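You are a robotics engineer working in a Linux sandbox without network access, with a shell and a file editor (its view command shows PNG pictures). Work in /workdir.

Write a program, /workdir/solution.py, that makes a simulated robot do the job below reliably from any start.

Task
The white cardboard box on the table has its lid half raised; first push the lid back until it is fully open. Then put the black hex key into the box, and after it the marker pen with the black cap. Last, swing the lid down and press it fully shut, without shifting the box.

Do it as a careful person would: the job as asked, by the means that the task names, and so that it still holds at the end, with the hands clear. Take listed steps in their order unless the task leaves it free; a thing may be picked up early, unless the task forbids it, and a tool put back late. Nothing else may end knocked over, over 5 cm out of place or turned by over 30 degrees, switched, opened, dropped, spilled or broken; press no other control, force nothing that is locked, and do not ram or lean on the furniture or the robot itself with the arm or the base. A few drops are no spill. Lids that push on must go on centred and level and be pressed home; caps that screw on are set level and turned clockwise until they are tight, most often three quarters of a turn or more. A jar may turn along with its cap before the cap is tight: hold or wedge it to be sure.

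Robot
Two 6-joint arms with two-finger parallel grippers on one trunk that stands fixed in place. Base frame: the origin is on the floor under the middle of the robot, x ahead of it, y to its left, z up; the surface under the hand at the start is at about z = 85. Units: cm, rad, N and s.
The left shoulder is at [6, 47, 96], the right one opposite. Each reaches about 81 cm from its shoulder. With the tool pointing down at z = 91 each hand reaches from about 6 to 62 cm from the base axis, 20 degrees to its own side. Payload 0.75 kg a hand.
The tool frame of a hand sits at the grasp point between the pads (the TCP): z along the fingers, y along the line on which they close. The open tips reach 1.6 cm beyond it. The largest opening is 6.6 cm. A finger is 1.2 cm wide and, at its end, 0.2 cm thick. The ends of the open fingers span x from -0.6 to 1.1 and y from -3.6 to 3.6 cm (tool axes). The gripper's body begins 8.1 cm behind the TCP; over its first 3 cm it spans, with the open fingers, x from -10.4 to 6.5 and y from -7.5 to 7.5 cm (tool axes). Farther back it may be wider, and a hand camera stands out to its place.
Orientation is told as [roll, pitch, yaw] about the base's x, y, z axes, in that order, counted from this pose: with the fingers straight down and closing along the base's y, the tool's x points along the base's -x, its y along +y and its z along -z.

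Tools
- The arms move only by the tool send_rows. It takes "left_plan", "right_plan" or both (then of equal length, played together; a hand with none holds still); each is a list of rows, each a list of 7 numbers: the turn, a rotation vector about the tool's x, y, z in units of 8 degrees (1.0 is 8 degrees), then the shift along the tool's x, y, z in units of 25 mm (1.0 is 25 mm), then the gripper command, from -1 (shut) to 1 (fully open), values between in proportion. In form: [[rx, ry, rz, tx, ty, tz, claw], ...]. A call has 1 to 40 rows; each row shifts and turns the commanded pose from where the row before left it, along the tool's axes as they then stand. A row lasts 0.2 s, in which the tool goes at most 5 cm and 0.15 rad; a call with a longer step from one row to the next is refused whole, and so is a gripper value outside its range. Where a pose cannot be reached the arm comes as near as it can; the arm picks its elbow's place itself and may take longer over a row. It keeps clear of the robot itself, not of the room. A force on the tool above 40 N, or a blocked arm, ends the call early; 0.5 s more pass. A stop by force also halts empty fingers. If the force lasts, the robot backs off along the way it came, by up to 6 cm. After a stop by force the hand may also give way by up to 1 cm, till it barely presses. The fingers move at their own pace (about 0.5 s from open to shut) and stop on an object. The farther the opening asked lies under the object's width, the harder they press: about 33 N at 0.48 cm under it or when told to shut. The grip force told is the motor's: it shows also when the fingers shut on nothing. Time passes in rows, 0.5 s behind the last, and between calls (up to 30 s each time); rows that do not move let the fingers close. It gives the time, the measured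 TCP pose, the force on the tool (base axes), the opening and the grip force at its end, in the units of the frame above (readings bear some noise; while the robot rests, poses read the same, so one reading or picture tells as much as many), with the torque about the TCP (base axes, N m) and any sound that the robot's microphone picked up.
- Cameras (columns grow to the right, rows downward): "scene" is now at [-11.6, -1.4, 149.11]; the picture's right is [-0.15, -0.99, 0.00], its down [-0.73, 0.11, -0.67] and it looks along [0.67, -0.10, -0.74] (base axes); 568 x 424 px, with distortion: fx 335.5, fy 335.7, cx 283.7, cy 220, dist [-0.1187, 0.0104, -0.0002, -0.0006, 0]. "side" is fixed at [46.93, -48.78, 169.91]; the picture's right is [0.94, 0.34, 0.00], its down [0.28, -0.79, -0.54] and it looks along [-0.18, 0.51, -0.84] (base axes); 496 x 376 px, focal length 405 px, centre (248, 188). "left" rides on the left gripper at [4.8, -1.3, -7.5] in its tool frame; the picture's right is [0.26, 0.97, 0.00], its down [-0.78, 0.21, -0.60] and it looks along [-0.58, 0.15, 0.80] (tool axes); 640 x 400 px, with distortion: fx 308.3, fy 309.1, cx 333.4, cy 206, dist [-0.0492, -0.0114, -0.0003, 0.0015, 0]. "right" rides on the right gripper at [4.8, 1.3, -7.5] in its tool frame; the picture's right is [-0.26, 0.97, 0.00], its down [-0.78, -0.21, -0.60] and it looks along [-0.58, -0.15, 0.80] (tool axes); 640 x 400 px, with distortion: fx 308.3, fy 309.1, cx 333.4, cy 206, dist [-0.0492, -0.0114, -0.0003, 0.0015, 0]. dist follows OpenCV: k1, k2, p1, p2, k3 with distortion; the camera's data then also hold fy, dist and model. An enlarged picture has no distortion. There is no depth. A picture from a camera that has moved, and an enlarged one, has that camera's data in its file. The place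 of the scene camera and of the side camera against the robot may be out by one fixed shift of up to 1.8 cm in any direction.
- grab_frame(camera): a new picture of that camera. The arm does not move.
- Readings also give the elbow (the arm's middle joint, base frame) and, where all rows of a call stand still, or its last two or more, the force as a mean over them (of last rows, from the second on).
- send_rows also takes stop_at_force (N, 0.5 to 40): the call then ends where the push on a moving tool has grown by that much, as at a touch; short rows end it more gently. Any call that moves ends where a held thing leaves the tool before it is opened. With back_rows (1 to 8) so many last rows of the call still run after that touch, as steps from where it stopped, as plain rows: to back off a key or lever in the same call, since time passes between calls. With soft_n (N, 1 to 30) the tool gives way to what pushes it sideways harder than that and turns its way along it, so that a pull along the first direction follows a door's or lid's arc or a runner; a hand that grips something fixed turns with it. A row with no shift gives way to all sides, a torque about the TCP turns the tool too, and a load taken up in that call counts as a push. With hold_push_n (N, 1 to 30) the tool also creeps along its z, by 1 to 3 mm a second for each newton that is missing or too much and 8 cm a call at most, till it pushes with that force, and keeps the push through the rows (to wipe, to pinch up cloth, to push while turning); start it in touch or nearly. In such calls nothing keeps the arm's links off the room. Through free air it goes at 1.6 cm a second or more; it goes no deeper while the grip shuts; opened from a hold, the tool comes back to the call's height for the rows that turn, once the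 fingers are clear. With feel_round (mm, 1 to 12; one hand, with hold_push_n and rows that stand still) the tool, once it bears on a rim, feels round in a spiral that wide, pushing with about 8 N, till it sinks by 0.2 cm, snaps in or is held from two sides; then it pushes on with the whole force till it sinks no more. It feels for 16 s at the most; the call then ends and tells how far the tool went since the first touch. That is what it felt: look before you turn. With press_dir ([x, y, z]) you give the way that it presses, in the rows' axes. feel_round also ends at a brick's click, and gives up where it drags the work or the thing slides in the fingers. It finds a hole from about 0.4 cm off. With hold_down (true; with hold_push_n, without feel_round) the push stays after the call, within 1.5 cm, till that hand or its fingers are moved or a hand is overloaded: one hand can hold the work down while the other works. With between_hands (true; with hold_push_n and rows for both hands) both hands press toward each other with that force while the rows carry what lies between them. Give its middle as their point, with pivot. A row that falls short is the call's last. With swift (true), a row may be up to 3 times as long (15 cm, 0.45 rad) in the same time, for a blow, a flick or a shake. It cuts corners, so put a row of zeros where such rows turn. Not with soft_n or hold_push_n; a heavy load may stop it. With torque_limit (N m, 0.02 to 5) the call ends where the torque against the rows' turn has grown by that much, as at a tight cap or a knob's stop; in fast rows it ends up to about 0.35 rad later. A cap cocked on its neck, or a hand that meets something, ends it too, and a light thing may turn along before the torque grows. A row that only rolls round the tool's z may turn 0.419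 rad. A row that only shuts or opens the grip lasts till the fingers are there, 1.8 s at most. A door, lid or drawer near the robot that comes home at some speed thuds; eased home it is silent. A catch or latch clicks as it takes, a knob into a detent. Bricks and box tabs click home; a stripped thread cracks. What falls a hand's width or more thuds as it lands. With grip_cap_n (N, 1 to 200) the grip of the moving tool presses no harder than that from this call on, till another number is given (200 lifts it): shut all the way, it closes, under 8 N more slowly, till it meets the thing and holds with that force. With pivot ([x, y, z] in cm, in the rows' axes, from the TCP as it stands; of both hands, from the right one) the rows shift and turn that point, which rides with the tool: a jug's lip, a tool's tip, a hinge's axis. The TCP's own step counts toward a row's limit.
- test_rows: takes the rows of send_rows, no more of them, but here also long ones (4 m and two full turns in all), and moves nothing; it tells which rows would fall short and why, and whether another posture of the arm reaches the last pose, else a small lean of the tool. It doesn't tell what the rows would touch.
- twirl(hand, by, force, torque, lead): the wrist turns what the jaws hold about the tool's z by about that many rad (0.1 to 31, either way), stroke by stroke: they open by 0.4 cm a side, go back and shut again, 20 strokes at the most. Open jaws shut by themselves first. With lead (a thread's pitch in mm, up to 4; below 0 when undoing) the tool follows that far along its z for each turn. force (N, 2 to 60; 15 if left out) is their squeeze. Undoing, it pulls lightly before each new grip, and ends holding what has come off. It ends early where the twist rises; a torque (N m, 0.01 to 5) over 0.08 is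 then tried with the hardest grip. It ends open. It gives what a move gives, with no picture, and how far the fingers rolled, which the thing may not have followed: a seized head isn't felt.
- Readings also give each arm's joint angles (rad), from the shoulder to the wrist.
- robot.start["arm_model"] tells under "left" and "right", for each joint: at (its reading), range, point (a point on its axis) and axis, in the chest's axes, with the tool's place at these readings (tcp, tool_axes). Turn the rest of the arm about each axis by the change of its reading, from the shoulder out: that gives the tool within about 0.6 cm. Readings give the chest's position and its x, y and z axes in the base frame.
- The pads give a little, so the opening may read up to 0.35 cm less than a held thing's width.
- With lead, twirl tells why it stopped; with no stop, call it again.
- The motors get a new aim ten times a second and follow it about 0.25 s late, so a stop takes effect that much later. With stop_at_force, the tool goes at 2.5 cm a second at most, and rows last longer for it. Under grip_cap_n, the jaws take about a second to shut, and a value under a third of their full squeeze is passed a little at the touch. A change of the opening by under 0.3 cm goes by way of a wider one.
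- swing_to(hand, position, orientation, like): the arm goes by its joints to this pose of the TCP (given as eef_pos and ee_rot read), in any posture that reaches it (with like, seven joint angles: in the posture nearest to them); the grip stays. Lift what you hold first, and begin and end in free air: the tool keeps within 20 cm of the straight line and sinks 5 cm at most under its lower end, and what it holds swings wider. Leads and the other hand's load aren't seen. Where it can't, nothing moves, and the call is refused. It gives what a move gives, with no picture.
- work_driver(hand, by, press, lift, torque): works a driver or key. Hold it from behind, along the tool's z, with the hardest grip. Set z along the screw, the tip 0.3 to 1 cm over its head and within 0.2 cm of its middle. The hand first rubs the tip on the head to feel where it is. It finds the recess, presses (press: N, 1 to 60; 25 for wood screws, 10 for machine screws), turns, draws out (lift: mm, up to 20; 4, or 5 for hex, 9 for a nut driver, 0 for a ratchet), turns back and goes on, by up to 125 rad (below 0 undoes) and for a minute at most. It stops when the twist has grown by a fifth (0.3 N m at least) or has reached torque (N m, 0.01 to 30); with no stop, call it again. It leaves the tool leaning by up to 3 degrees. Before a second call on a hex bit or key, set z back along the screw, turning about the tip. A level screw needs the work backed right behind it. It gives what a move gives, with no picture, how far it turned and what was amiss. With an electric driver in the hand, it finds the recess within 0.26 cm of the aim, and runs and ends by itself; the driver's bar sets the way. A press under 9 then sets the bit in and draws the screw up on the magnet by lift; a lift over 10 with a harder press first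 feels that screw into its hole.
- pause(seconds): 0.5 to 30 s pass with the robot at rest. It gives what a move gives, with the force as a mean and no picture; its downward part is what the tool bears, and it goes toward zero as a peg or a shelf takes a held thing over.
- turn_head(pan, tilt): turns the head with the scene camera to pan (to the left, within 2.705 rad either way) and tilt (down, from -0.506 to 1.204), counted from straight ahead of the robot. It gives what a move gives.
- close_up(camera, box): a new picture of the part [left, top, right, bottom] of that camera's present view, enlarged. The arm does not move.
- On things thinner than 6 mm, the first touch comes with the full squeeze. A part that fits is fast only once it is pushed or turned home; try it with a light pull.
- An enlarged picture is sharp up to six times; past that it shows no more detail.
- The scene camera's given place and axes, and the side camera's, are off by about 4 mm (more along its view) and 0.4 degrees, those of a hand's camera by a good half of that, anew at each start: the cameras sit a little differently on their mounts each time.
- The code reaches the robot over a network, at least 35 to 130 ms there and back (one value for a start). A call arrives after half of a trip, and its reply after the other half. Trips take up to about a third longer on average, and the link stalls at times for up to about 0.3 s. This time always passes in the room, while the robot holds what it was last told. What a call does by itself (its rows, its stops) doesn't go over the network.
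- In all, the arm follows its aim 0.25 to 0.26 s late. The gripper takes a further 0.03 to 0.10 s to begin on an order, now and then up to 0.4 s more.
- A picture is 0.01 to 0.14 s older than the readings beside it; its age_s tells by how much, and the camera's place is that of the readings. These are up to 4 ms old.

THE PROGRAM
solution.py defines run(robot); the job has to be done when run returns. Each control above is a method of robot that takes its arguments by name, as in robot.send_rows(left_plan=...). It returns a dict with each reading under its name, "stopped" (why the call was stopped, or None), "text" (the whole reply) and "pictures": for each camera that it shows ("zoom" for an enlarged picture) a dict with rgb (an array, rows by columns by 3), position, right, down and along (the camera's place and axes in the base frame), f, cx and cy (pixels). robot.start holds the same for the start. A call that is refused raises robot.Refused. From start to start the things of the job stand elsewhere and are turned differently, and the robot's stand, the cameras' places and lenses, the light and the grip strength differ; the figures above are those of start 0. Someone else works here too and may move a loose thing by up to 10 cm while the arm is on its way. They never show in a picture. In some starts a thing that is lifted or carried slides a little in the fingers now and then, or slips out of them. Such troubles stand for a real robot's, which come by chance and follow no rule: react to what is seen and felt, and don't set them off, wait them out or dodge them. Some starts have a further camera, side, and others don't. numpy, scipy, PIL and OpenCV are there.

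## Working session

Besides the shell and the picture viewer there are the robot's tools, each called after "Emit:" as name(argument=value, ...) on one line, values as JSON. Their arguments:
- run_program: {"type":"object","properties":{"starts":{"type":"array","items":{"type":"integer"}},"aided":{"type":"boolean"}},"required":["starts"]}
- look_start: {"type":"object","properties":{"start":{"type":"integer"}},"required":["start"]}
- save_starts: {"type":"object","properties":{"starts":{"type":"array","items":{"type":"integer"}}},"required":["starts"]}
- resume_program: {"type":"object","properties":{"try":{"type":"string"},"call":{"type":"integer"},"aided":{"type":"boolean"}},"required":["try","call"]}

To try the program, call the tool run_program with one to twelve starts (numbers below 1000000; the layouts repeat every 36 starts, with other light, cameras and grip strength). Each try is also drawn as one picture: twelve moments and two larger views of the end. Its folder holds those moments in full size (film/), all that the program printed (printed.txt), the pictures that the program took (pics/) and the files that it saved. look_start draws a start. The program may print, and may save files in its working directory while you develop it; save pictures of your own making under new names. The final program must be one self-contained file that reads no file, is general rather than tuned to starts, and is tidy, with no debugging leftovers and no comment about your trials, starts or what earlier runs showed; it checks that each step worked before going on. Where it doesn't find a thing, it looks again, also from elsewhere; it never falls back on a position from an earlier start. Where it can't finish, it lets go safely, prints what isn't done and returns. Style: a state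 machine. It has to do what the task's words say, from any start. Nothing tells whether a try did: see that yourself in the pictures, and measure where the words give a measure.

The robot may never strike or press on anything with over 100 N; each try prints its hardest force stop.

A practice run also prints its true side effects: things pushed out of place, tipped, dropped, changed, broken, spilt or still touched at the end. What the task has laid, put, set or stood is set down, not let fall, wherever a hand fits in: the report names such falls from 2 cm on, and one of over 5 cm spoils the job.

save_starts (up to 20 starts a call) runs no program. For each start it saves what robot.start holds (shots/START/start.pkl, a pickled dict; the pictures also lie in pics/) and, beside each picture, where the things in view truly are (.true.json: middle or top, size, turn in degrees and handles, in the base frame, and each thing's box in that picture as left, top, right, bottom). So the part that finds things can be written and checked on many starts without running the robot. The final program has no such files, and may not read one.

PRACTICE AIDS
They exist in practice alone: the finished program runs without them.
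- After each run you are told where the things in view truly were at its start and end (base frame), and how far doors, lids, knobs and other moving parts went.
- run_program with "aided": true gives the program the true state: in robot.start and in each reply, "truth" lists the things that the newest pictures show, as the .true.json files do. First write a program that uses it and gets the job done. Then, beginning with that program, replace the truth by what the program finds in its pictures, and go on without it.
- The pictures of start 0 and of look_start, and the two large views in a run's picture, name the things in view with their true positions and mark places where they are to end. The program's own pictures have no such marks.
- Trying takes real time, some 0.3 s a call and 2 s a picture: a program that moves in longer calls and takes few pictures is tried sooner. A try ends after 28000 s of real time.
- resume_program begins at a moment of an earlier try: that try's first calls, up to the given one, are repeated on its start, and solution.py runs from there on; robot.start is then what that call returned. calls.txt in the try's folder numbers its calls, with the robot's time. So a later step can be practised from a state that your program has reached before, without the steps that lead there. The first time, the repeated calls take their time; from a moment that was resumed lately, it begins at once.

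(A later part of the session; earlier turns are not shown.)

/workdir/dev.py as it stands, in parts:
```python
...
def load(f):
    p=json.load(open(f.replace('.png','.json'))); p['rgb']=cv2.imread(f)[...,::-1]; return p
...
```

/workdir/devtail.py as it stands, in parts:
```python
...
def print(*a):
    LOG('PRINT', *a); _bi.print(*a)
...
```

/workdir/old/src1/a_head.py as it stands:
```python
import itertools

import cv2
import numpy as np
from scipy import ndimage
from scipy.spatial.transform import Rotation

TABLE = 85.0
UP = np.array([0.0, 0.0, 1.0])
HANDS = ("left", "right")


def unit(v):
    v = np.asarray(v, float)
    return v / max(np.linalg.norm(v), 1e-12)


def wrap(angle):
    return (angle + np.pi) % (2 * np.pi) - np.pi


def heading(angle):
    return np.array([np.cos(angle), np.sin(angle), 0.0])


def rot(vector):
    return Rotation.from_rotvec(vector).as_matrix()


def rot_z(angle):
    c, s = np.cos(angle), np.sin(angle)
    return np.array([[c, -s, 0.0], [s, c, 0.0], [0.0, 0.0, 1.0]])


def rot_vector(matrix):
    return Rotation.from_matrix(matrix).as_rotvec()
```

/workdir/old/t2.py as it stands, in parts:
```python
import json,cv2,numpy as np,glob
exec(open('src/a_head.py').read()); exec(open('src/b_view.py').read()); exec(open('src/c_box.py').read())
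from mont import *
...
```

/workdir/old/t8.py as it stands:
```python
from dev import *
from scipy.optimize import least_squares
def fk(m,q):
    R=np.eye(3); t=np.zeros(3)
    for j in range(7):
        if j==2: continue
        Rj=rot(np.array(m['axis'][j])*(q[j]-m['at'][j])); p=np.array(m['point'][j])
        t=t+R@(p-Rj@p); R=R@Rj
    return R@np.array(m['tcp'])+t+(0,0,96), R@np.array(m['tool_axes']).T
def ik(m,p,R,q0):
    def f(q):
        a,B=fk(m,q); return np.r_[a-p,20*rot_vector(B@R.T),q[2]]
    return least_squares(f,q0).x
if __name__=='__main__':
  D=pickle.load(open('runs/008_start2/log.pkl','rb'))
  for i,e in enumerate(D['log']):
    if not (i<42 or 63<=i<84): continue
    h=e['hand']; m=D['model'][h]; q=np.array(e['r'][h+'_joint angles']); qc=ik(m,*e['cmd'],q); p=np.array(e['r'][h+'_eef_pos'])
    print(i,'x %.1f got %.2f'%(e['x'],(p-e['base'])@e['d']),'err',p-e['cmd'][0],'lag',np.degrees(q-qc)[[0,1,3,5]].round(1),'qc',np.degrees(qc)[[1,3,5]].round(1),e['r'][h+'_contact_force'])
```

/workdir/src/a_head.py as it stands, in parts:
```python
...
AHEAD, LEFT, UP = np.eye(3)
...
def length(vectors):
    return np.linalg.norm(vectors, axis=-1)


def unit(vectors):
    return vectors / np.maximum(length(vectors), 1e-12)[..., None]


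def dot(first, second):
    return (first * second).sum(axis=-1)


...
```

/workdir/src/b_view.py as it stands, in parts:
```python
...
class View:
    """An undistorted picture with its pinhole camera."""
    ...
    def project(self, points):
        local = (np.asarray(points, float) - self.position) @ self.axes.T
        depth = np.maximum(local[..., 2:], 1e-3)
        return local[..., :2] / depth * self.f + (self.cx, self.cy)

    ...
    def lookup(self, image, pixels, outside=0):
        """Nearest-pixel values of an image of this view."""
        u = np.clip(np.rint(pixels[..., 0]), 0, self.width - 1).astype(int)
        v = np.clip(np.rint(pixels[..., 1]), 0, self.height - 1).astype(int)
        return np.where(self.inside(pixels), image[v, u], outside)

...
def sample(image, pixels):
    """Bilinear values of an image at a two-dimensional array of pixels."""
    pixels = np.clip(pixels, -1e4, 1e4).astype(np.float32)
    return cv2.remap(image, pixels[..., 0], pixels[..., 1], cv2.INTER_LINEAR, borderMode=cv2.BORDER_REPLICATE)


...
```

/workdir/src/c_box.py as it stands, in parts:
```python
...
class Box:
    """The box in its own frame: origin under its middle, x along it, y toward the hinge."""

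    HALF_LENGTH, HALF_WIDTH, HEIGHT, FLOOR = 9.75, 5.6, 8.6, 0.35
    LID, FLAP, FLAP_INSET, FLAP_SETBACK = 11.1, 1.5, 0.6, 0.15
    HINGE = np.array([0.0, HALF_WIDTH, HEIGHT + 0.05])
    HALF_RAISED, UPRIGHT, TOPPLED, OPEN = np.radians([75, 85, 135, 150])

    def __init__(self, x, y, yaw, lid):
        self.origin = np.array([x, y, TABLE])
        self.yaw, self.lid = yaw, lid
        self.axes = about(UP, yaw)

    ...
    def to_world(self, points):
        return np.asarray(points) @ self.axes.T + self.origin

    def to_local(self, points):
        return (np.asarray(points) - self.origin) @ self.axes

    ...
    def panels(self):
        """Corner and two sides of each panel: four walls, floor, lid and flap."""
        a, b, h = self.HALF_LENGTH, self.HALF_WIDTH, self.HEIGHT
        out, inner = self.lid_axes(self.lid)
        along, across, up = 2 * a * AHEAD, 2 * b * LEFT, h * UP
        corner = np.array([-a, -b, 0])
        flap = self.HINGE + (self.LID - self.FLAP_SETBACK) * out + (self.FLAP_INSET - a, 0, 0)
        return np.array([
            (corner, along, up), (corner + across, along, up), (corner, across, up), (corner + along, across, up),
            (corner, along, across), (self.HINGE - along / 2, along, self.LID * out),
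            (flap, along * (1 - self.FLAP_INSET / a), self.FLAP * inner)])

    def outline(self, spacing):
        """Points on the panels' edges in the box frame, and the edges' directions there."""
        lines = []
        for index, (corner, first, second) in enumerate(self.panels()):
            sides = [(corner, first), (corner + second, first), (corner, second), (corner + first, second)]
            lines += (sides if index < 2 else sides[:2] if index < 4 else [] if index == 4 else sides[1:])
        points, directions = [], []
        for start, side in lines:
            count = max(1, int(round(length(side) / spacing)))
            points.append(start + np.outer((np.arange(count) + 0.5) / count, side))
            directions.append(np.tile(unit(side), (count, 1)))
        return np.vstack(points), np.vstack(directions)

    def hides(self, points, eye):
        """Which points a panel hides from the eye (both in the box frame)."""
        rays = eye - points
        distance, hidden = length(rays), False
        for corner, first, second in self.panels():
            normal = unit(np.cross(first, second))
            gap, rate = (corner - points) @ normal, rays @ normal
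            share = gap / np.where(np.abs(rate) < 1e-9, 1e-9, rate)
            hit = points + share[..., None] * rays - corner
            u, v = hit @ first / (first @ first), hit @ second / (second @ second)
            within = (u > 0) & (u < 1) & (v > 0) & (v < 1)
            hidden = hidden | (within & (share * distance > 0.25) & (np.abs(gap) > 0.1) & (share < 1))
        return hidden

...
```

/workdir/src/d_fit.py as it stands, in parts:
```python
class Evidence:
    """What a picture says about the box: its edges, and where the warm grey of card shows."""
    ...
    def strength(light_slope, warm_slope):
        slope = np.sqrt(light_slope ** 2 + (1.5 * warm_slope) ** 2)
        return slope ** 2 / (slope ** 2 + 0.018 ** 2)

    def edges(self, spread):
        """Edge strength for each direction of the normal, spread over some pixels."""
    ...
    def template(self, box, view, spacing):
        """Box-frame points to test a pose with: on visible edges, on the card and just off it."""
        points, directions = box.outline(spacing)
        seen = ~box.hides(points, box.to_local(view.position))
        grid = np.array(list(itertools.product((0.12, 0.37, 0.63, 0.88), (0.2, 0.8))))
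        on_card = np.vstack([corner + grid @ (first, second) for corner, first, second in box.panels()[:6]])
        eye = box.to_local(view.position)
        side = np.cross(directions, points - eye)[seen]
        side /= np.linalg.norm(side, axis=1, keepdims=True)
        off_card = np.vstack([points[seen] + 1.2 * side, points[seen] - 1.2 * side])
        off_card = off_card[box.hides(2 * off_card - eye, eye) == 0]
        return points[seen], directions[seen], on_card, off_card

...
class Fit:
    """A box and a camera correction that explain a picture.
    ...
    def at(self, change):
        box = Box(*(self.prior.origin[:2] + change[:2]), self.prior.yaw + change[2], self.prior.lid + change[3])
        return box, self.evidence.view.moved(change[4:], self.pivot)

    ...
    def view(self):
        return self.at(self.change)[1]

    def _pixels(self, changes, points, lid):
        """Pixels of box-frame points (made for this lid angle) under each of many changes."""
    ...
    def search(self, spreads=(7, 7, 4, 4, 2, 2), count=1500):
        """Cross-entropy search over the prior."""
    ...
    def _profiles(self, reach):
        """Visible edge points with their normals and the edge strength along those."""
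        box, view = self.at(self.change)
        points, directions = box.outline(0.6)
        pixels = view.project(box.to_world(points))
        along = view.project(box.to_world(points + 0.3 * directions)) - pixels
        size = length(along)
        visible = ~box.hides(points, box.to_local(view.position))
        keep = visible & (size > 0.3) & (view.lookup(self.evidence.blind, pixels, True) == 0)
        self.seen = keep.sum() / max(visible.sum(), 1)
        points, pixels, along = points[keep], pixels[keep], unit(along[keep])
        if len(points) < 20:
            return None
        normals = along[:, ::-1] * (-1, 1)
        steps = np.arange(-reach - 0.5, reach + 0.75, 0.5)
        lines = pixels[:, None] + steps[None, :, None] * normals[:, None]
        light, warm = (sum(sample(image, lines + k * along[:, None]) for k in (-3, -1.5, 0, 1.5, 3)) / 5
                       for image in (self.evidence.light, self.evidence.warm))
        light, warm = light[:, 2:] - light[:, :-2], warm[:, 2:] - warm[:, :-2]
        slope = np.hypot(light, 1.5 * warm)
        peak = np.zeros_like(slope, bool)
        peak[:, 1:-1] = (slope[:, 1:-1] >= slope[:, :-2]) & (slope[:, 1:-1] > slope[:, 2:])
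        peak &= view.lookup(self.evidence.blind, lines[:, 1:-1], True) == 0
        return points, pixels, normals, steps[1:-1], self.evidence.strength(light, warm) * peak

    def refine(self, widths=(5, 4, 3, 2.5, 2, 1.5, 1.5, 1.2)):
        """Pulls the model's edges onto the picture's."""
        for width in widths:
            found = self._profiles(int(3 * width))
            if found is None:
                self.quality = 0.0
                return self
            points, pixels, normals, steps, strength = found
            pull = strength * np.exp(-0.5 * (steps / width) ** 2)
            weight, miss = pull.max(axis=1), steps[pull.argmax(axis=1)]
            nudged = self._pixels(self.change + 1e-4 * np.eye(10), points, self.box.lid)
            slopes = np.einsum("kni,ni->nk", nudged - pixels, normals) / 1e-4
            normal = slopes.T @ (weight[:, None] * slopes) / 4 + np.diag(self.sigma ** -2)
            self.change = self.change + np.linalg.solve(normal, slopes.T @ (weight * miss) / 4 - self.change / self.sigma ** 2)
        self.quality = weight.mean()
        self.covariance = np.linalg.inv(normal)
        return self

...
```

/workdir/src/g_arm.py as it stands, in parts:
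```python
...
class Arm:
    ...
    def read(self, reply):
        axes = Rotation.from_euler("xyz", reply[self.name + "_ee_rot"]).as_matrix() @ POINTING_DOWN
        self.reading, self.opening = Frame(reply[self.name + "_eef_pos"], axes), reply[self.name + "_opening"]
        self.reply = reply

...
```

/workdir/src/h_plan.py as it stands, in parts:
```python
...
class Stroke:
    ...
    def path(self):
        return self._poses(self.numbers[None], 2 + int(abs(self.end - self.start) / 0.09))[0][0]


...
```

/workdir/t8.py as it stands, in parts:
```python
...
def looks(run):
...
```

View /workdir/v/a.png

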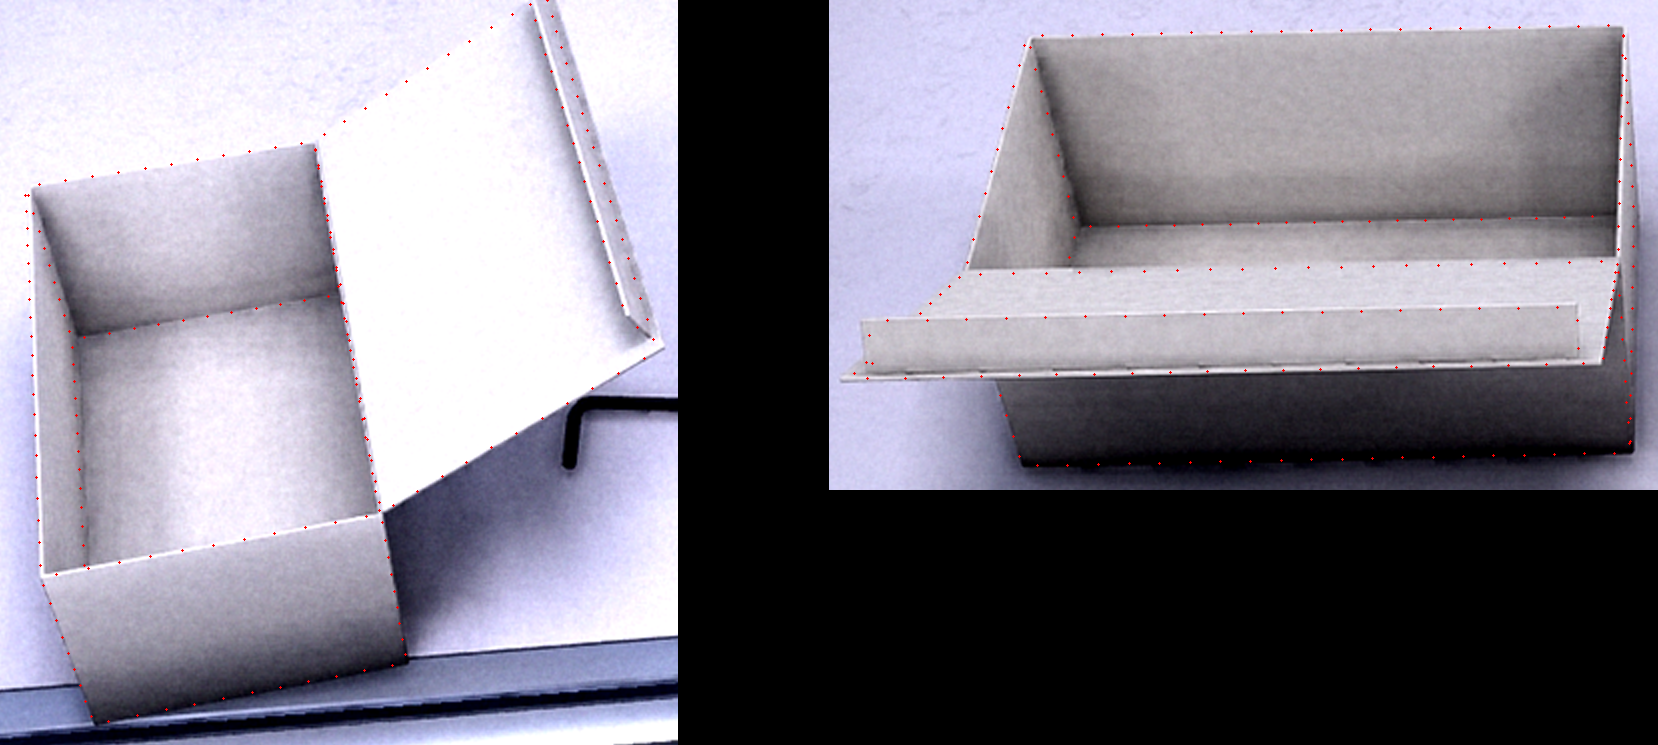

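```bash
cd /workdir && python - <<'E'
s=open('src/c_box.py').read()
a=s.index("    def outline(self, spacing):"); b=s.index("    def hides(self")
s=s[:a]+'''    def edges(self, eye):
        """Start and run of each edge; of the walls, those of the faces that are turned to the eye."""
        half, lines = np.array([self.HALF_LENGTH, self.HALF_WIDTH, 0]), []
        signs = np.array([(-1, -1, 0), (1, -1, 0), (1, 1, 0), (-1, 1, 0)])
        for sign, following in zip(signs, np.roll(signs, -1, axis=0)):
            normal, along = (sign + following) / 2, (following - sign) / 2
            inner, inner_corner = eye @ normal < half @ np.abs(normal), (eye * sign < half)[:2].all()
            start, run = sign * half - inner * self.CARD * normal, 2 * half * along
            lines += [(start + inner * self.INNER * UP, run), (start + self.HEIGHT * UP, run),
                      (sign * (half - inner_corner * self.CARD), self.HEIGHT * UP)]
        for corner, first, second in self.panels()[5:]:
            lines += [(corner + second, first), (corner, second), (corner + first, second)]
        return np.array(lines)

    def outline(self, spacing, view=None):
        """Points on the edges in the box frame, and the edges' directions there; with a view, those that it shows."""
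        eye = 99 * UP if view is None else self.to_local(view.position)
        points, directions = [], []
        for start, run in self.edges(eye):
            count = max(1, int(round(length(run) / spacing)))
            points.append(start + np.outer((np.arange(count) + 0.5) / count, run))
            directions.append(np.tile(unit(run), (count, 1)))
        points, directions = np.vstack(points), np.vstack(directions)
        seen = slice(None) if view is None else ~self.hides(points, eye)
        return points[seen], directions[seen]

'''+s[b:]
s=s.replace("    LID, FLAP,","    CARD, INNER, LID_HALF = 0.12, 0.3, 9.75\n    LID, FLAP,")
s=s.replace("(self.HINGE - along / 2, along, self.LID * out)","(self.HINGE - self.LID_HALF * AHEAD, 2 * self.LID_HALF * AHEAD, self.LID * out)")
open('src/c_box.py','w').write(s)
s=open('src/d_fit.py').read()
s=s.replace('''        points, directions = box.outline(spacing)
        seen = ~box.hides(points, box.to_local(view.position))
''','''        points, directions = box.outline(spacing, view)
''').replace('''        side = np.cross(directions, points - eye)[seen]
        side /= np.linalg.norm(side, axis=1, keepdims=True)
        off_card = np.vstack([points[seen] + 1.2 * side, points[seen] - 1.2 * side])
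''','''        side = unit(np.cross(directions, points - eye))
        off_card = np.vstack([points + 1.2 * side, points - 1.2 * side])
''').replace("return points[seen], directions[seen], on_card, off_card","return points, directions, on_card, off_card")
s=s.replace('''        points, directions = box.outline(0.6)
''','''        points, directions = box.outline(0.6, view)
''').replace('''        size = length(along)
        visible = ~box.hides(points, box.to_local(view.position))
        keep = visible & (size > 0.3) & (view.lookup(self.evidence.blind, pixels, True) == 0)
        self.seen = keep.sum() / max(visible.sum(), 1)
''','''        keep = (length(along) > 0.3) & (view.lookup(self.evidence.blind, pixels, True) == 0)
        self.seen = keep.mean()
''')
open('src/d_fit.py','w').write(s)
E
cat > t10.py <<'E'
# bundle fit of the box's dimensions
from t8 import *
names=['HALF_WIDTH','HEIGHT','CARD','INNER','LID','LID_HALF','FLAP','FLAP_INSET','FLAP_SETBACK','HY','HZ']
def get(n): return Box.HINGE[1] if n=='HY' else Box.HINGE[2] if n=='HZ' else getattr(Box,n)
def put(n,x):
    if n=='HY': Box.HINGE[1]=x
    elif n=='HZ': Box.HINGE[2]=x
    else: setattr(Box,n,x)
fits=[]
if not os.path.exists('v/fits.pkl'):
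  for run in sorted(glob.glob('runs/01[245]_start*')):
    for s,h,f,(p,r),box,cal in looks(run):
        v=View(load(f)); ev=Evidence(v,box)
        fit=Fit(ev,box,[0,0,0,0.002,.04,.04,.04,1.,1.,1.],p).search().refine()
        if fit.quality>0.55 and fit.seen>0.5: fits.append((f,box,p,fit.change,r,h,run))
  pickle.dump([(f,(*b.origin[:2],b.yaw,b.lid),*x) for f,b,*x in fits],open('v/fits.pkl','wb'))
fits=[]
for f,b,p,c,r,h,run in pickle.load(open('v/fits.pkl','rb')):
    box=Box(*b); fit=Fit(Evidence(View(load(f)),box),box,[0,0,0,0.002,.04,.04,.04,1.,1.,1.],p); fit.change=c; fits.append(fit)
print(len(fits))
for it in range(6):
    H=np.eye(len(names))/0.1**2; g=np.zeros(len(names)); Q=[]; R=[]
    for fit in fits:
        fit.refine((2,1.5,1.5)); Q.append(fit.quality); box,view=fit.at(fit.change); eye=box.to_local(view.position)
        def model():
            e=box.edges(eye); return (e[:,None,0]+np.linspace(.06,.94,12)[:,None]*e[:,None,1]).reshape(-1,3),np.repeat(unit(e[:,1]),12,0)
        P,D=model(); px=view.project(box.to_world(P)); al=unit(view.project(box.to_world(P+.3*D))-px); N=al[:,::-1]*(-1,1)
        ok=~box.hides(P,eye)&(view.lookup(fit.evidence.blind,px,True)==0)
        steps=np.arange(-5.5,5.6,.25); lines=px[:,None]+steps[None,:,None]*N[:,None]
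        l,w=(sum(sample(im,lines+k*al[:,None]) for k in (-3,-1.5,0,1.5,3))/5 for im in (fit.evidence.light,fit.evidence.warm))
        l,w=l[:,4:]-l[:,:-4],w[:,4:]-w[:,:-4]; st=steps[2:-2]; sl=np.hypot(l,1.5*w); pk=np.zeros_like(sl,bool); pk[:,1:-1]=(sl[:,1:-1]>=sl[:,:-2])&(sl[:,1:-1]>sl[:,2:])
        pull=fit.evidence.strength(l,w)*pk*np.exp(-.5*(st/2)**2); W=pull.max(1)*ok*np.repeat(length(box.edges(eye)[:,1])/15,12); miss=st[pull.argmax(1)]
        Jc=np.einsum('kni,ni->nk',fit._pixels(fit.change+1e-4*np.eye(10),P,box.lid)-px,N)/1e-4
        Jm=[]
        for n in names:
            x=get(n); put(n,x+1e-3); Jm.append(dot(view.project(box.to_world(model()[0]))-px,N)/1e-3); put(n,x)
        Jm=np.array(Jm).T; A=Jc.T@(W[:,None]*Jc)+np.diag(fit.sigma**-2); B=Jc.T@(W[:,None]*Jm); Ai=np.linalg.inv(A)
        H+=Jm.T@(W[:,None]*Jm)-B.T@Ai@B; g+=Jm.T@(W*miss)-B.T@Ai@(Jc.T@(W*miss)); R.append(np.sqrt((W*miss**2).sum()/W.sum()))
    d=np.linalg.solve(H,g)
    for n,x in zip(names,d): put(n,get(n)+1.3*x)
    print(f'q {np.mean(Q):.3f} rms {np.mean(R):.2f}',{n:round(float(get(n)),3) for n in names},flush=True)
E
time python t10.py
```

```text
56
q 0.759 rms 0.79 {'HALF_WIDTH': 5.581, 'HEIGHT': 8.715, 'CARD': 0.108, 'INNER': 0.3, 'LID': 11.053, 'LID_HALF': 9.834, 'FLAP': 1.511, 'FLAP_INSET': 0.527, 'FLAP_SETBACK': 0.115, 'HY': 5.6, 'HZ': 8.773}
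q 0.770 rms 0.74 {'HALF_WIDTH': 5.577, 'HEIGHT': 8.738, 'CARD': 0.101, 'INNER': 0.304, 'LID': 11.051, 'LID_HALF': 9.851, 'FLAP': 1.515, 'FLAP_INSET': 0.506, 'FLAP_SETBACK': 0.115, 'HY': 5.601, 'HZ': 8.806}
q 0.774 rms 0.73 {'HALF_WIDTH': 5.576, 'HEIGHT': 8.742, 'CARD': 0.099, 'INNER': 0.308, 'LID': 11.056, 'LID_HALF': 9.86, 'FLAP': 1.519, 'FLAP_INSET': 0.493, 'FLAP_SETBACK': 0.117, 'HY': 5.605, 'HZ': 8.813}
q 0.776 rms 0.72 {'HALF_WIDTH': 5.572, 'HEIGHT': 8.746, 'CARD': 0.093, 'INNER': 0.31, 'LID': 11.064, 'LID_HALF': 9.871, 'FLAP': 1.522, 'FLAP_INSET': 0.476, 'FLAP_SETBACK': 0.118, 'HY': 5.607, 'HZ': 8.817}
q 0.779 rms 0.72 {'HALF_WIDTH': 5.572, 'HEIGHT': 8.77, 'CARD': 0.093, 'INNER': 0.331, 'LID': 11.077, 'LID_HALF': 9.875, 'FLAP': 1.523, 'FLAP_INSET': 0.469, 'FLAP_SETBACK': 0.118, 'HY': 5.604, 'HZ': 8.831}
q 0.779 rms 0.72 {'HALF_WIDTH': 5.573, 'HEIGHT': 8.784, 'CARD': 0.094, 'INNER': 0.345, 'LID': 11.081, 'LID_HALF': 9.878, 'FLAP': 1.525, 'FLAP_INSET': 0.465, 'FLAP_SETBACK': 0.12, 'HY': 5.599, 'HZ': 8.845}
real	1m17.103s
user	1m28.176s
sys	0m1.565s
```

```bash
cd /workdir && ls && wc -l src/*.py && cat src/a_head.py src/b_view.py src/c_box.py
```

```text
build.py
cal.pkl
dev.py
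devtail.py
e1.txt
e2.txt
lg.sh
mont.py
mv.sh
o1.txt
o2.txt
old
par.sh
pics
probe.py
runs
shots
solution.py
src
start0
t1.py
t10.py
t2.py
t3.py
t4.py
t5.py
t6.py
t7.py
t8.py
t9.py
tab.py
v
  125 src/a_head.py
   94 src/b_view.py
  114 src/c_box.py
  221 src/d_fit.py
  129 src/e_things.py
   89 src/f_bench.py
  237 src/g_arm.py
  308 src/h_plan.py
  427 src/k_job.py
 1744 total
"""Opens the box, puts the hex key and then the marker pen into it, and presses the lid shut.

A state machine (Job, at the end) alternates between looking at the table and one short action, so every step is
checked by the look that follows it. Everything is placed in the scene camera's frame; each arm learns how far its
readings are off that frame by looking at the box with its own camera. Units are cm, rad and N.
"""
import copy
import functools
import itertools
from collections import Counter, namedtuple
from enum import Enum

import cv2
import numpy as np
from scipy import ndimage
from scipy.spatial.transform import Rotation

TABLE = 85.0
AHEAD, LEFT, UP = np.eye(3)
IMPOSSIBLE = 10.0
RANDOM = np.random.default_rng(0)


class Trouble(Exception):
    """A step did not go as planned."""


# ---------------------------------------------------------------- geometry

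def length(vectors):
    return np.linalg.norm(vectors, axis=-1)


def unit(vectors):
    return vectors / np.maximum(length(vectors), 1e-12)[..., None]


def dot(first, second):
    return (first * second).sum(axis=-1)


def stack(*parts):
    return np.stack(np.broadcast_arrays(*parts), axis=-1)


def wrap(angle):
    return (angle + np.pi) % (2 * np.pi) - np.pi


def heading(angle):
    return stack(np.cos(angle), np.sin(angle), 0.0)


def rot(vectors):
    vectors = np.asarray(vectors, float)
    return Rotation.from_rotvec(vectors.reshape(-1, 3)).as_matrix().reshape(vectors.shape + (3,))


def about(axis, angles):
    return rot(np.multiply.outer(angles, axis))


def apply(axes, vectors):
    return (axes @ np.asarray(vectors)[..., None])[..., 0]


class Frame:
    """A place with its axes, or a whole array of them."""

    def __init__(self, position, axes):
        self.position, self.axes = np.asarray(position, float), axes

    def __getitem__(self, index):
        return Frame(self.position[index], self.axes[index])

    def __matmul__(self, other):
        return Frame(self.position + apply(self.axes, other.position), self.axes @ other.axes)

    def inverse(self):
        back = self.axes.swapaxes(-1, -2)
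        return Frame(-apply(back, self.position), back)

    def shifted(self, shift):
        return Frame(self.position + shift, self.axes)

    def to_world(self, points):
        return points @ self.axes.swapaxes(-1, -2) + self.position[..., None, :]

    def to_local(self, points):
        return (points - self.position[..., None, :]) @ self.axes


def strain(value, least, ample, weight=1.0):
    """A cost that fades as a margin grows from the least to an ample one, and soars short of the least."""
    share = (value - least) / (ample - least)
    return weight * np.exp(-3 * np.maximum(share, 0)) + 40 * np.maximum(-share, 0)


def optimise(cost, bounds, count, seed=(), rounds=14):
    """The cheapest numbers within bounds, and their cost.

    Many numbers are drawn at random, some of them beginning with the seed. The best ones each start a line that is
    refined by ever finer changes, while the worse lines die out.
    """
    def rate(pool):
        flat = pool.reshape(-1, len(low))
        return np.concatenate([cost(part) for part in np.array_split(flat, 1 + len(flat) // 250)]).reshape(pool.shape[:-1])

    low, high = np.array(bounds, float).T
    pool = RANDOM.uniform(low, high, (count, len(low)))
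    pool[:1 if len(seed) == len(low) else count // 8, :len(seed)] = seed
    pool = np.clip(pool, low, high)
    costs = rate(pool)
    for step in range(rounds):
        lines = np.argsort(costs)[:max(2, int(count / 80 * 0.05 ** (step / rounds)))]
        pool, costs = pool[lines], costs[lines]
        shape = (len(lines), count // 6 // len(lines), len(low))
        change = RANDOM.normal(size=shape) * (RANDOM.random(shape) < 0.6) * RANDOM.uniform(0.2, 1.5, (*shape[:2], 1))
        brood = np.clip(pool[:, None] + change * (high - low) * 0.14 * 0.07 ** (step / rounds), low, high)
        ratings = rate(brood)
        best = np.take_along_axis(brood, np.argsort(ratings)[:, :1 + shape[1] // 6, None], axis=1).mean(axis=1) - pool
        blends = np.clip(pool[:, None] + np.array([0, 1, 2, 3.5])[:, None] * best[:, None], low, high)
        brood, ratings = np.hstack([brood, blends]), np.hstack([ratings, rate(blends)])
        pool, costs = brood[np.arange(len(lines)), ratings.argmin(axis=1)], ratings.min(axis=1)
    return pool[costs.argmin()], costs.min()
# ---------------------------------------------------------------- pictures

class View:
    """An undistorted picture with its pinhole camera."""

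    def __init__(self, picture):
        self.rgb = np.ascontiguousarray(picture["rgb"], np.uint8)
        self.f, self.cx, self.cy = picture["f"], picture["cx"] - 0.5, picture["cy"] - 0.5
        self.position = np.array(picture["position"], float)
        axes = np.array([picture["right"], picture["down"], picture["along"]], float)
        left, _, right = np.linalg.svd(axes)
        self.axes = left @ right
        self.valid = np.ones(self.rgb.shape[:2], bool)
        self.source = np.indices(self.valid.shape)[::-1]
        if picture.get("dist") is not None:
            self._undistort(picture.get("fy", self.f), np.array(picture["dist"], float))
        self.height, self.width = self.valid.shape

    def _undistort(self, fy, dist):
        height, width = self.valid.shape
        lens = np.array([[self.f, 0, self.cx], [0, fy, self.cy], [0, 0, 1]])
        pad = 24
        self.cx, self.cy = self.cx + pad, self.cy + pad
        pinhole = np.array([[self.f, 0, self.cx], [0, self.f, self.cy], [0, 0, 1]])
        u, v = cv2.initUndistortRectifyMap(lens, dist, None, pinhole, (width + 2 * pad, height + 2 * pad), cv2.CV_32FC1)
        self.rgb = cv2.remap(self.rgb, u, v, cv2.INTER_LINEAR, borderMode=cv2.BORDER_REPLICATE)
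        self.valid, self.source = (u >= 0) & (u <= width - 1) & (v >= 0) & (v <= height - 1), np.array([u, v])

    def carried(self, frame):
        """The same picture, its camera's place and axes taken as lying in this frame."""
        other = copy.copy(self)
        other.position, other.axes = frame.position + frame.axes @ self.position, self.axes @ frame.axes.T
        return other

    def moved(self, change, pivot):
        """The same picture, its camera turned about a pivot (three numbers) and then shifted (three more)."""
        axes = rot(change[:3])
        return self.carried(Frame(pivot - axes @ pivot + change[3:], axes))

    def project(self, points):
        local = (np.asarray(points, float) - self.position) @ self.axes.T
        depth = np.maximum(local[..., 2:], 1e-3)
        return local[..., :2] / depth * self.f + (self.cx, self.cy)

    def rays(self, pixels):
        flat = (np.asarray(pixels, float) - (self.cx, self.cy)) / self.f
        return flat @ self.axes[:2] + self.axes[2]

    def cover(self, centres, radii):
        """The pixels that these balls cover."""
        mask = np.zeros((self.height, self.width), np.uint8)
        depths = (centres - self.position) @ self.axes[2]
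        for pixel, radius, depth in zip(self.project(centres), radii, depths):
            if depth > radius:
                cv2.circle(mask, tuple(np.rint(pixel).astype(int)), int(self.f * radius / depth + 1), 1, -1)
        return mask > 0

    def window(self, points, margin):
        """Left, top, right and bottom of the part of the camera's own picture that holds these points."""
        pixels = self.project(points)
        (left, top), (right, bottom) = np.maximum([pixels.min(axis=0) - margin, pixels.max(axis=0) + margin], 0).astype(int)
        u, v = self.source[:, top:bottom, left:right][:, self.valid[top:bottom, left:right]]
        return [int(u.min()), int(v.min()), int(u.max()), int(v.max())] if len(u) > 400 else None

    def inside(self, pixels, border=0):
        u, v = pixels[..., 0], pixels[..., 1]
        return (u >= border) & (u <= self.width - 1 - border) & (v >= border) & (v <= self.height - 1 - border)

    def lookup(self, image, pixels, outside=0):
        """Nearest-pixel values of an image of this view."""
        u = np.clip(np.rint(pixels[..., 0]), 0, self.width - 1).astype(int)
        v = np.clip(np.rint(pixels[..., 1]), 0, self.height - 1).astype(int)
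        return np.where(self.inside(pixels), image[v, u], outside)

    def tones(self, blur):
        """Log brightness, warmth (yellow against blue) and redness (red against green)."""
        smooth = np.log(cv2.GaussianBlur(self.rgb.astype(np.float32), (0, 0), blur) + 4)
        red, green, blue = cv2.split(smooth)
        return 0.3 * red + 0.5 * green + 0.2 * blue, 0.4 * red + 0.6 * green - blue, red - green


def sample(image, pixels):
    """Bilinear values of an image at a two-dimensional array of pixels."""
    pixels = np.clip(pixels, -1e4, 1e4).astype(np.float32)
    return cv2.remap(image, pixels[..., 0], pixels[..., 1], cv2.INTER_LINEAR, borderMode=cv2.BORDER_REPLICATE)


def grow(mask, radius):
    kernel = cv2.getStructuringElement(cv2.MORPH_ELLIPSE, (2 * radius + 1,) * 2)
    return cv2.dilate(mask.astype(np.uint8), kernel) > 0


def shrink(mask, radius):
    return ~grow(~mask, radius)
# ---------------------------------------------------------------- the box

class Box:
    """The box in its own frame: origin under its middle, x along it, y toward the hinge."""

    HALF_LENGTH, HALF_WIDTH, HEIGHT, FLOOR = 9.75, 5.6, 8.6, 0.35
    CARD, INNER, LID_HALF = 0.12, 0.3, 9.75
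    LID, FLAP, FLAP_INSET, FLAP_SETBACK = 11.1, 1.5, 0.6, 0.15
    HINGE = np.array([0.0, HALF_WIDTH, HEIGHT + 0.05])
    HALF_RAISED, UPRIGHT, TOPPLED, OPEN = np.radians([75, 85, 135, 150])

    def __init__(self, x, y, yaw, lid):
        self.origin = np.array([x, y, TABLE])
        self.yaw, self.lid = yaw, lid
        self.axes = about(UP, yaw)

    def with_lid(self, lid):
        return Box(*self.origin[:2], self.yaw, lid)

    def to_world(self, points):
        return np.asarray(points) @ self.axes.T + self.origin

    def to_local(self, points):
        return (np.asarray(points) - self.origin) @ self.axes

    def apart(self, other):
        """The most that a corner lies off the other box's."""
        return length(self.origin - other.origin) + 11 * abs(wrap(self.yaw - other.yaw))

    @staticmethod
    def lid_axes(lid):
        """Directions from the hinge to the free edge, and out of the lid's inner face."""
        c, s = np.cos(lid), np.sin(lid)
        return stack(0.0, -c, s), stack(0.0, -s, -c)

    def panels(self):
        """Corner and two sides of each panel: four walls, floor, lid and flap."""
        a, b, h = self.HALF_LENGTH, self.HALF_WIDTH, self.HEIGHT
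        out, inner = self.lid_axes(self.lid)
        along, across, up = 2 * a * AHEAD, 2 * b * LEFT, h * UP
        corner = np.array([-a, -b, 0])
        flap = self.HINGE + (self.LID - self.FLAP_SETBACK) * out + (self.FLAP_INSET - a, 0, 0)
        return np.array([
            (corner, along, up), (corner + across, along, up), (corner, across, up), (corner + along, across, up),
            (corner, along, across), (self.HINGE - self.LID_HALF * AHEAD, 2 * self.LID_HALF * AHEAD, self.LID * out),
            (flap, along * (1 - self.FLAP_INSET / a), self.FLAP * inner)])

    def edges(self, eye):
        """Start and run of each edge; of the walls, those of the faces that are turned to the eye."""
        half, lines = np.array([self.HALF_LENGTH, self.HALF_WIDTH, 0]), []
        signs = np.array([(-1, -1, 0), (1, -1, 0), (1, 1, 0), (-1, 1, 0)])
        for sign, following in zip(signs, np.roll(signs, -1, axis=0)):
            normal, along = (sign + following) / 2, (following - sign) / 2
            inner, inner_corner = eye @ normal < half @ np.abs(normal), (eye * sign < half)[:2].all()
            start, run = sign * half - inner * self.CARD * normal, 2 * half * along
            lines += [(start + inner * self.INNER * UP, run), (start + self.HEIGHT * UP, run),
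                      (sign * (half - inner_corner * self.CARD), self.HEIGHT * UP)]
        for corner, first, second in self.panels()[5:]:
            lines += [(corner + second, first), (corner, second), (corner + first, second)]
        return np.array(lines)

    def outline(self, spacing, view=None):
        """Points on the edges in the box frame, and the edges' directions there; with a view, those that it shows."""
        eye = 99 * UP if view is None else self.to_local(view.position)
        points, directions = [], []
        for start, run in self.edges(eye):
            count = max(1, int(round(length(run) / spacing)))
            points.append(start + np.outer((np.arange(count) + 0.5) / count, run))
            directions.append(np.tile(unit(run), (count, 1)))
        points, directions = np.vstack(points), np.vstack(directions)
        seen = slice(None) if view is None else ~self.hides(points, eye)
        return points[seen], directions[seen]

    def hides(self, points, eye):
        """Which points a panel hides from the eye (both in the box frame)."""
        rays = eye - points
        distance, hidden = length(rays), False
        for corner, first, second in self.panels():
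            normal = unit(np.cross(first, second))
            gap, rate = (corner - points) @ normal, rays @ normal
            share = gap / np.where(np.abs(rate) < 1e-9, 1e-9, rate)
            hit = points + share[..., None] * rays - corner
            u, v = hit @ first / (first @ first), hit @ second / (second @ second)
            within = (u > 0) & (u < 1) & (v > 0) & (v < 1)
            hidden = hidden | (within & (share * distance > 0.25) & (np.abs(gap) > 0.1) & (share < 1))
        return hidden

    def silhouette(self, view):
        mask = np.zeros((view.height, view.width), np.uint8)
        for corner, first, second in self.panels():
            quad = self.to_world([corner, corner + first, corner + first + second, corner + second])
            cv2.fillConvexPoly(mask, np.rint(np.clip(view.project(quad), -9e3, 9e3)).astype(np.int32), 1)
        return mask > 0

    def from_lid(self, points, lid):
        """Box-frame points as: along the hinge, out from it, and off the lid's inner face."""
        y, z = points[..., 1] - self.HINGE[1], points[..., 2] - self.HINGE[2]
        c, s = np.cos(lid), np.sin(lid)
        return points[..., 0], z * s - y * c, -y * s - z * c

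    def lid_gaps(self, points, lid):
        """How far box-frame points are from the lid and its flap."""
        along, out, off = self.from_lid(points, lid)
        sheet = (out - np.clip(out, 0, self.LID)) ** 2 + off ** 2
        flap = (out - self.LID + self.FLAP_SETBACK) ** 2 + (off - np.clip(off, 0, self.FLAP)) ** 2
        return np.sqrt(np.maximum(np.abs(along) - self.HALF_LENGTH, 0) ** 2 + np.minimum(sheet, flap))

    def outside(self, points):
        """How far box-frame points lie outside the walls, seen from above; negative is inside."""
        x, y = np.abs(points[..., 0]) - self.HALF_LENGTH, np.abs(points[..., 1]) - self.HALF_WIDTH
        return np.sqrt(np.maximum(x, 0) ** 2 + np.maximum(y, 0) ** 2) + np.minimum(np.maximum(x, y), 0)

    def wall_gaps(self, points):
        return np.sqrt(self.outside(points) ** 2 + np.maximum(points[..., 2] - self.HEIGHT, 0) ** 2)
```

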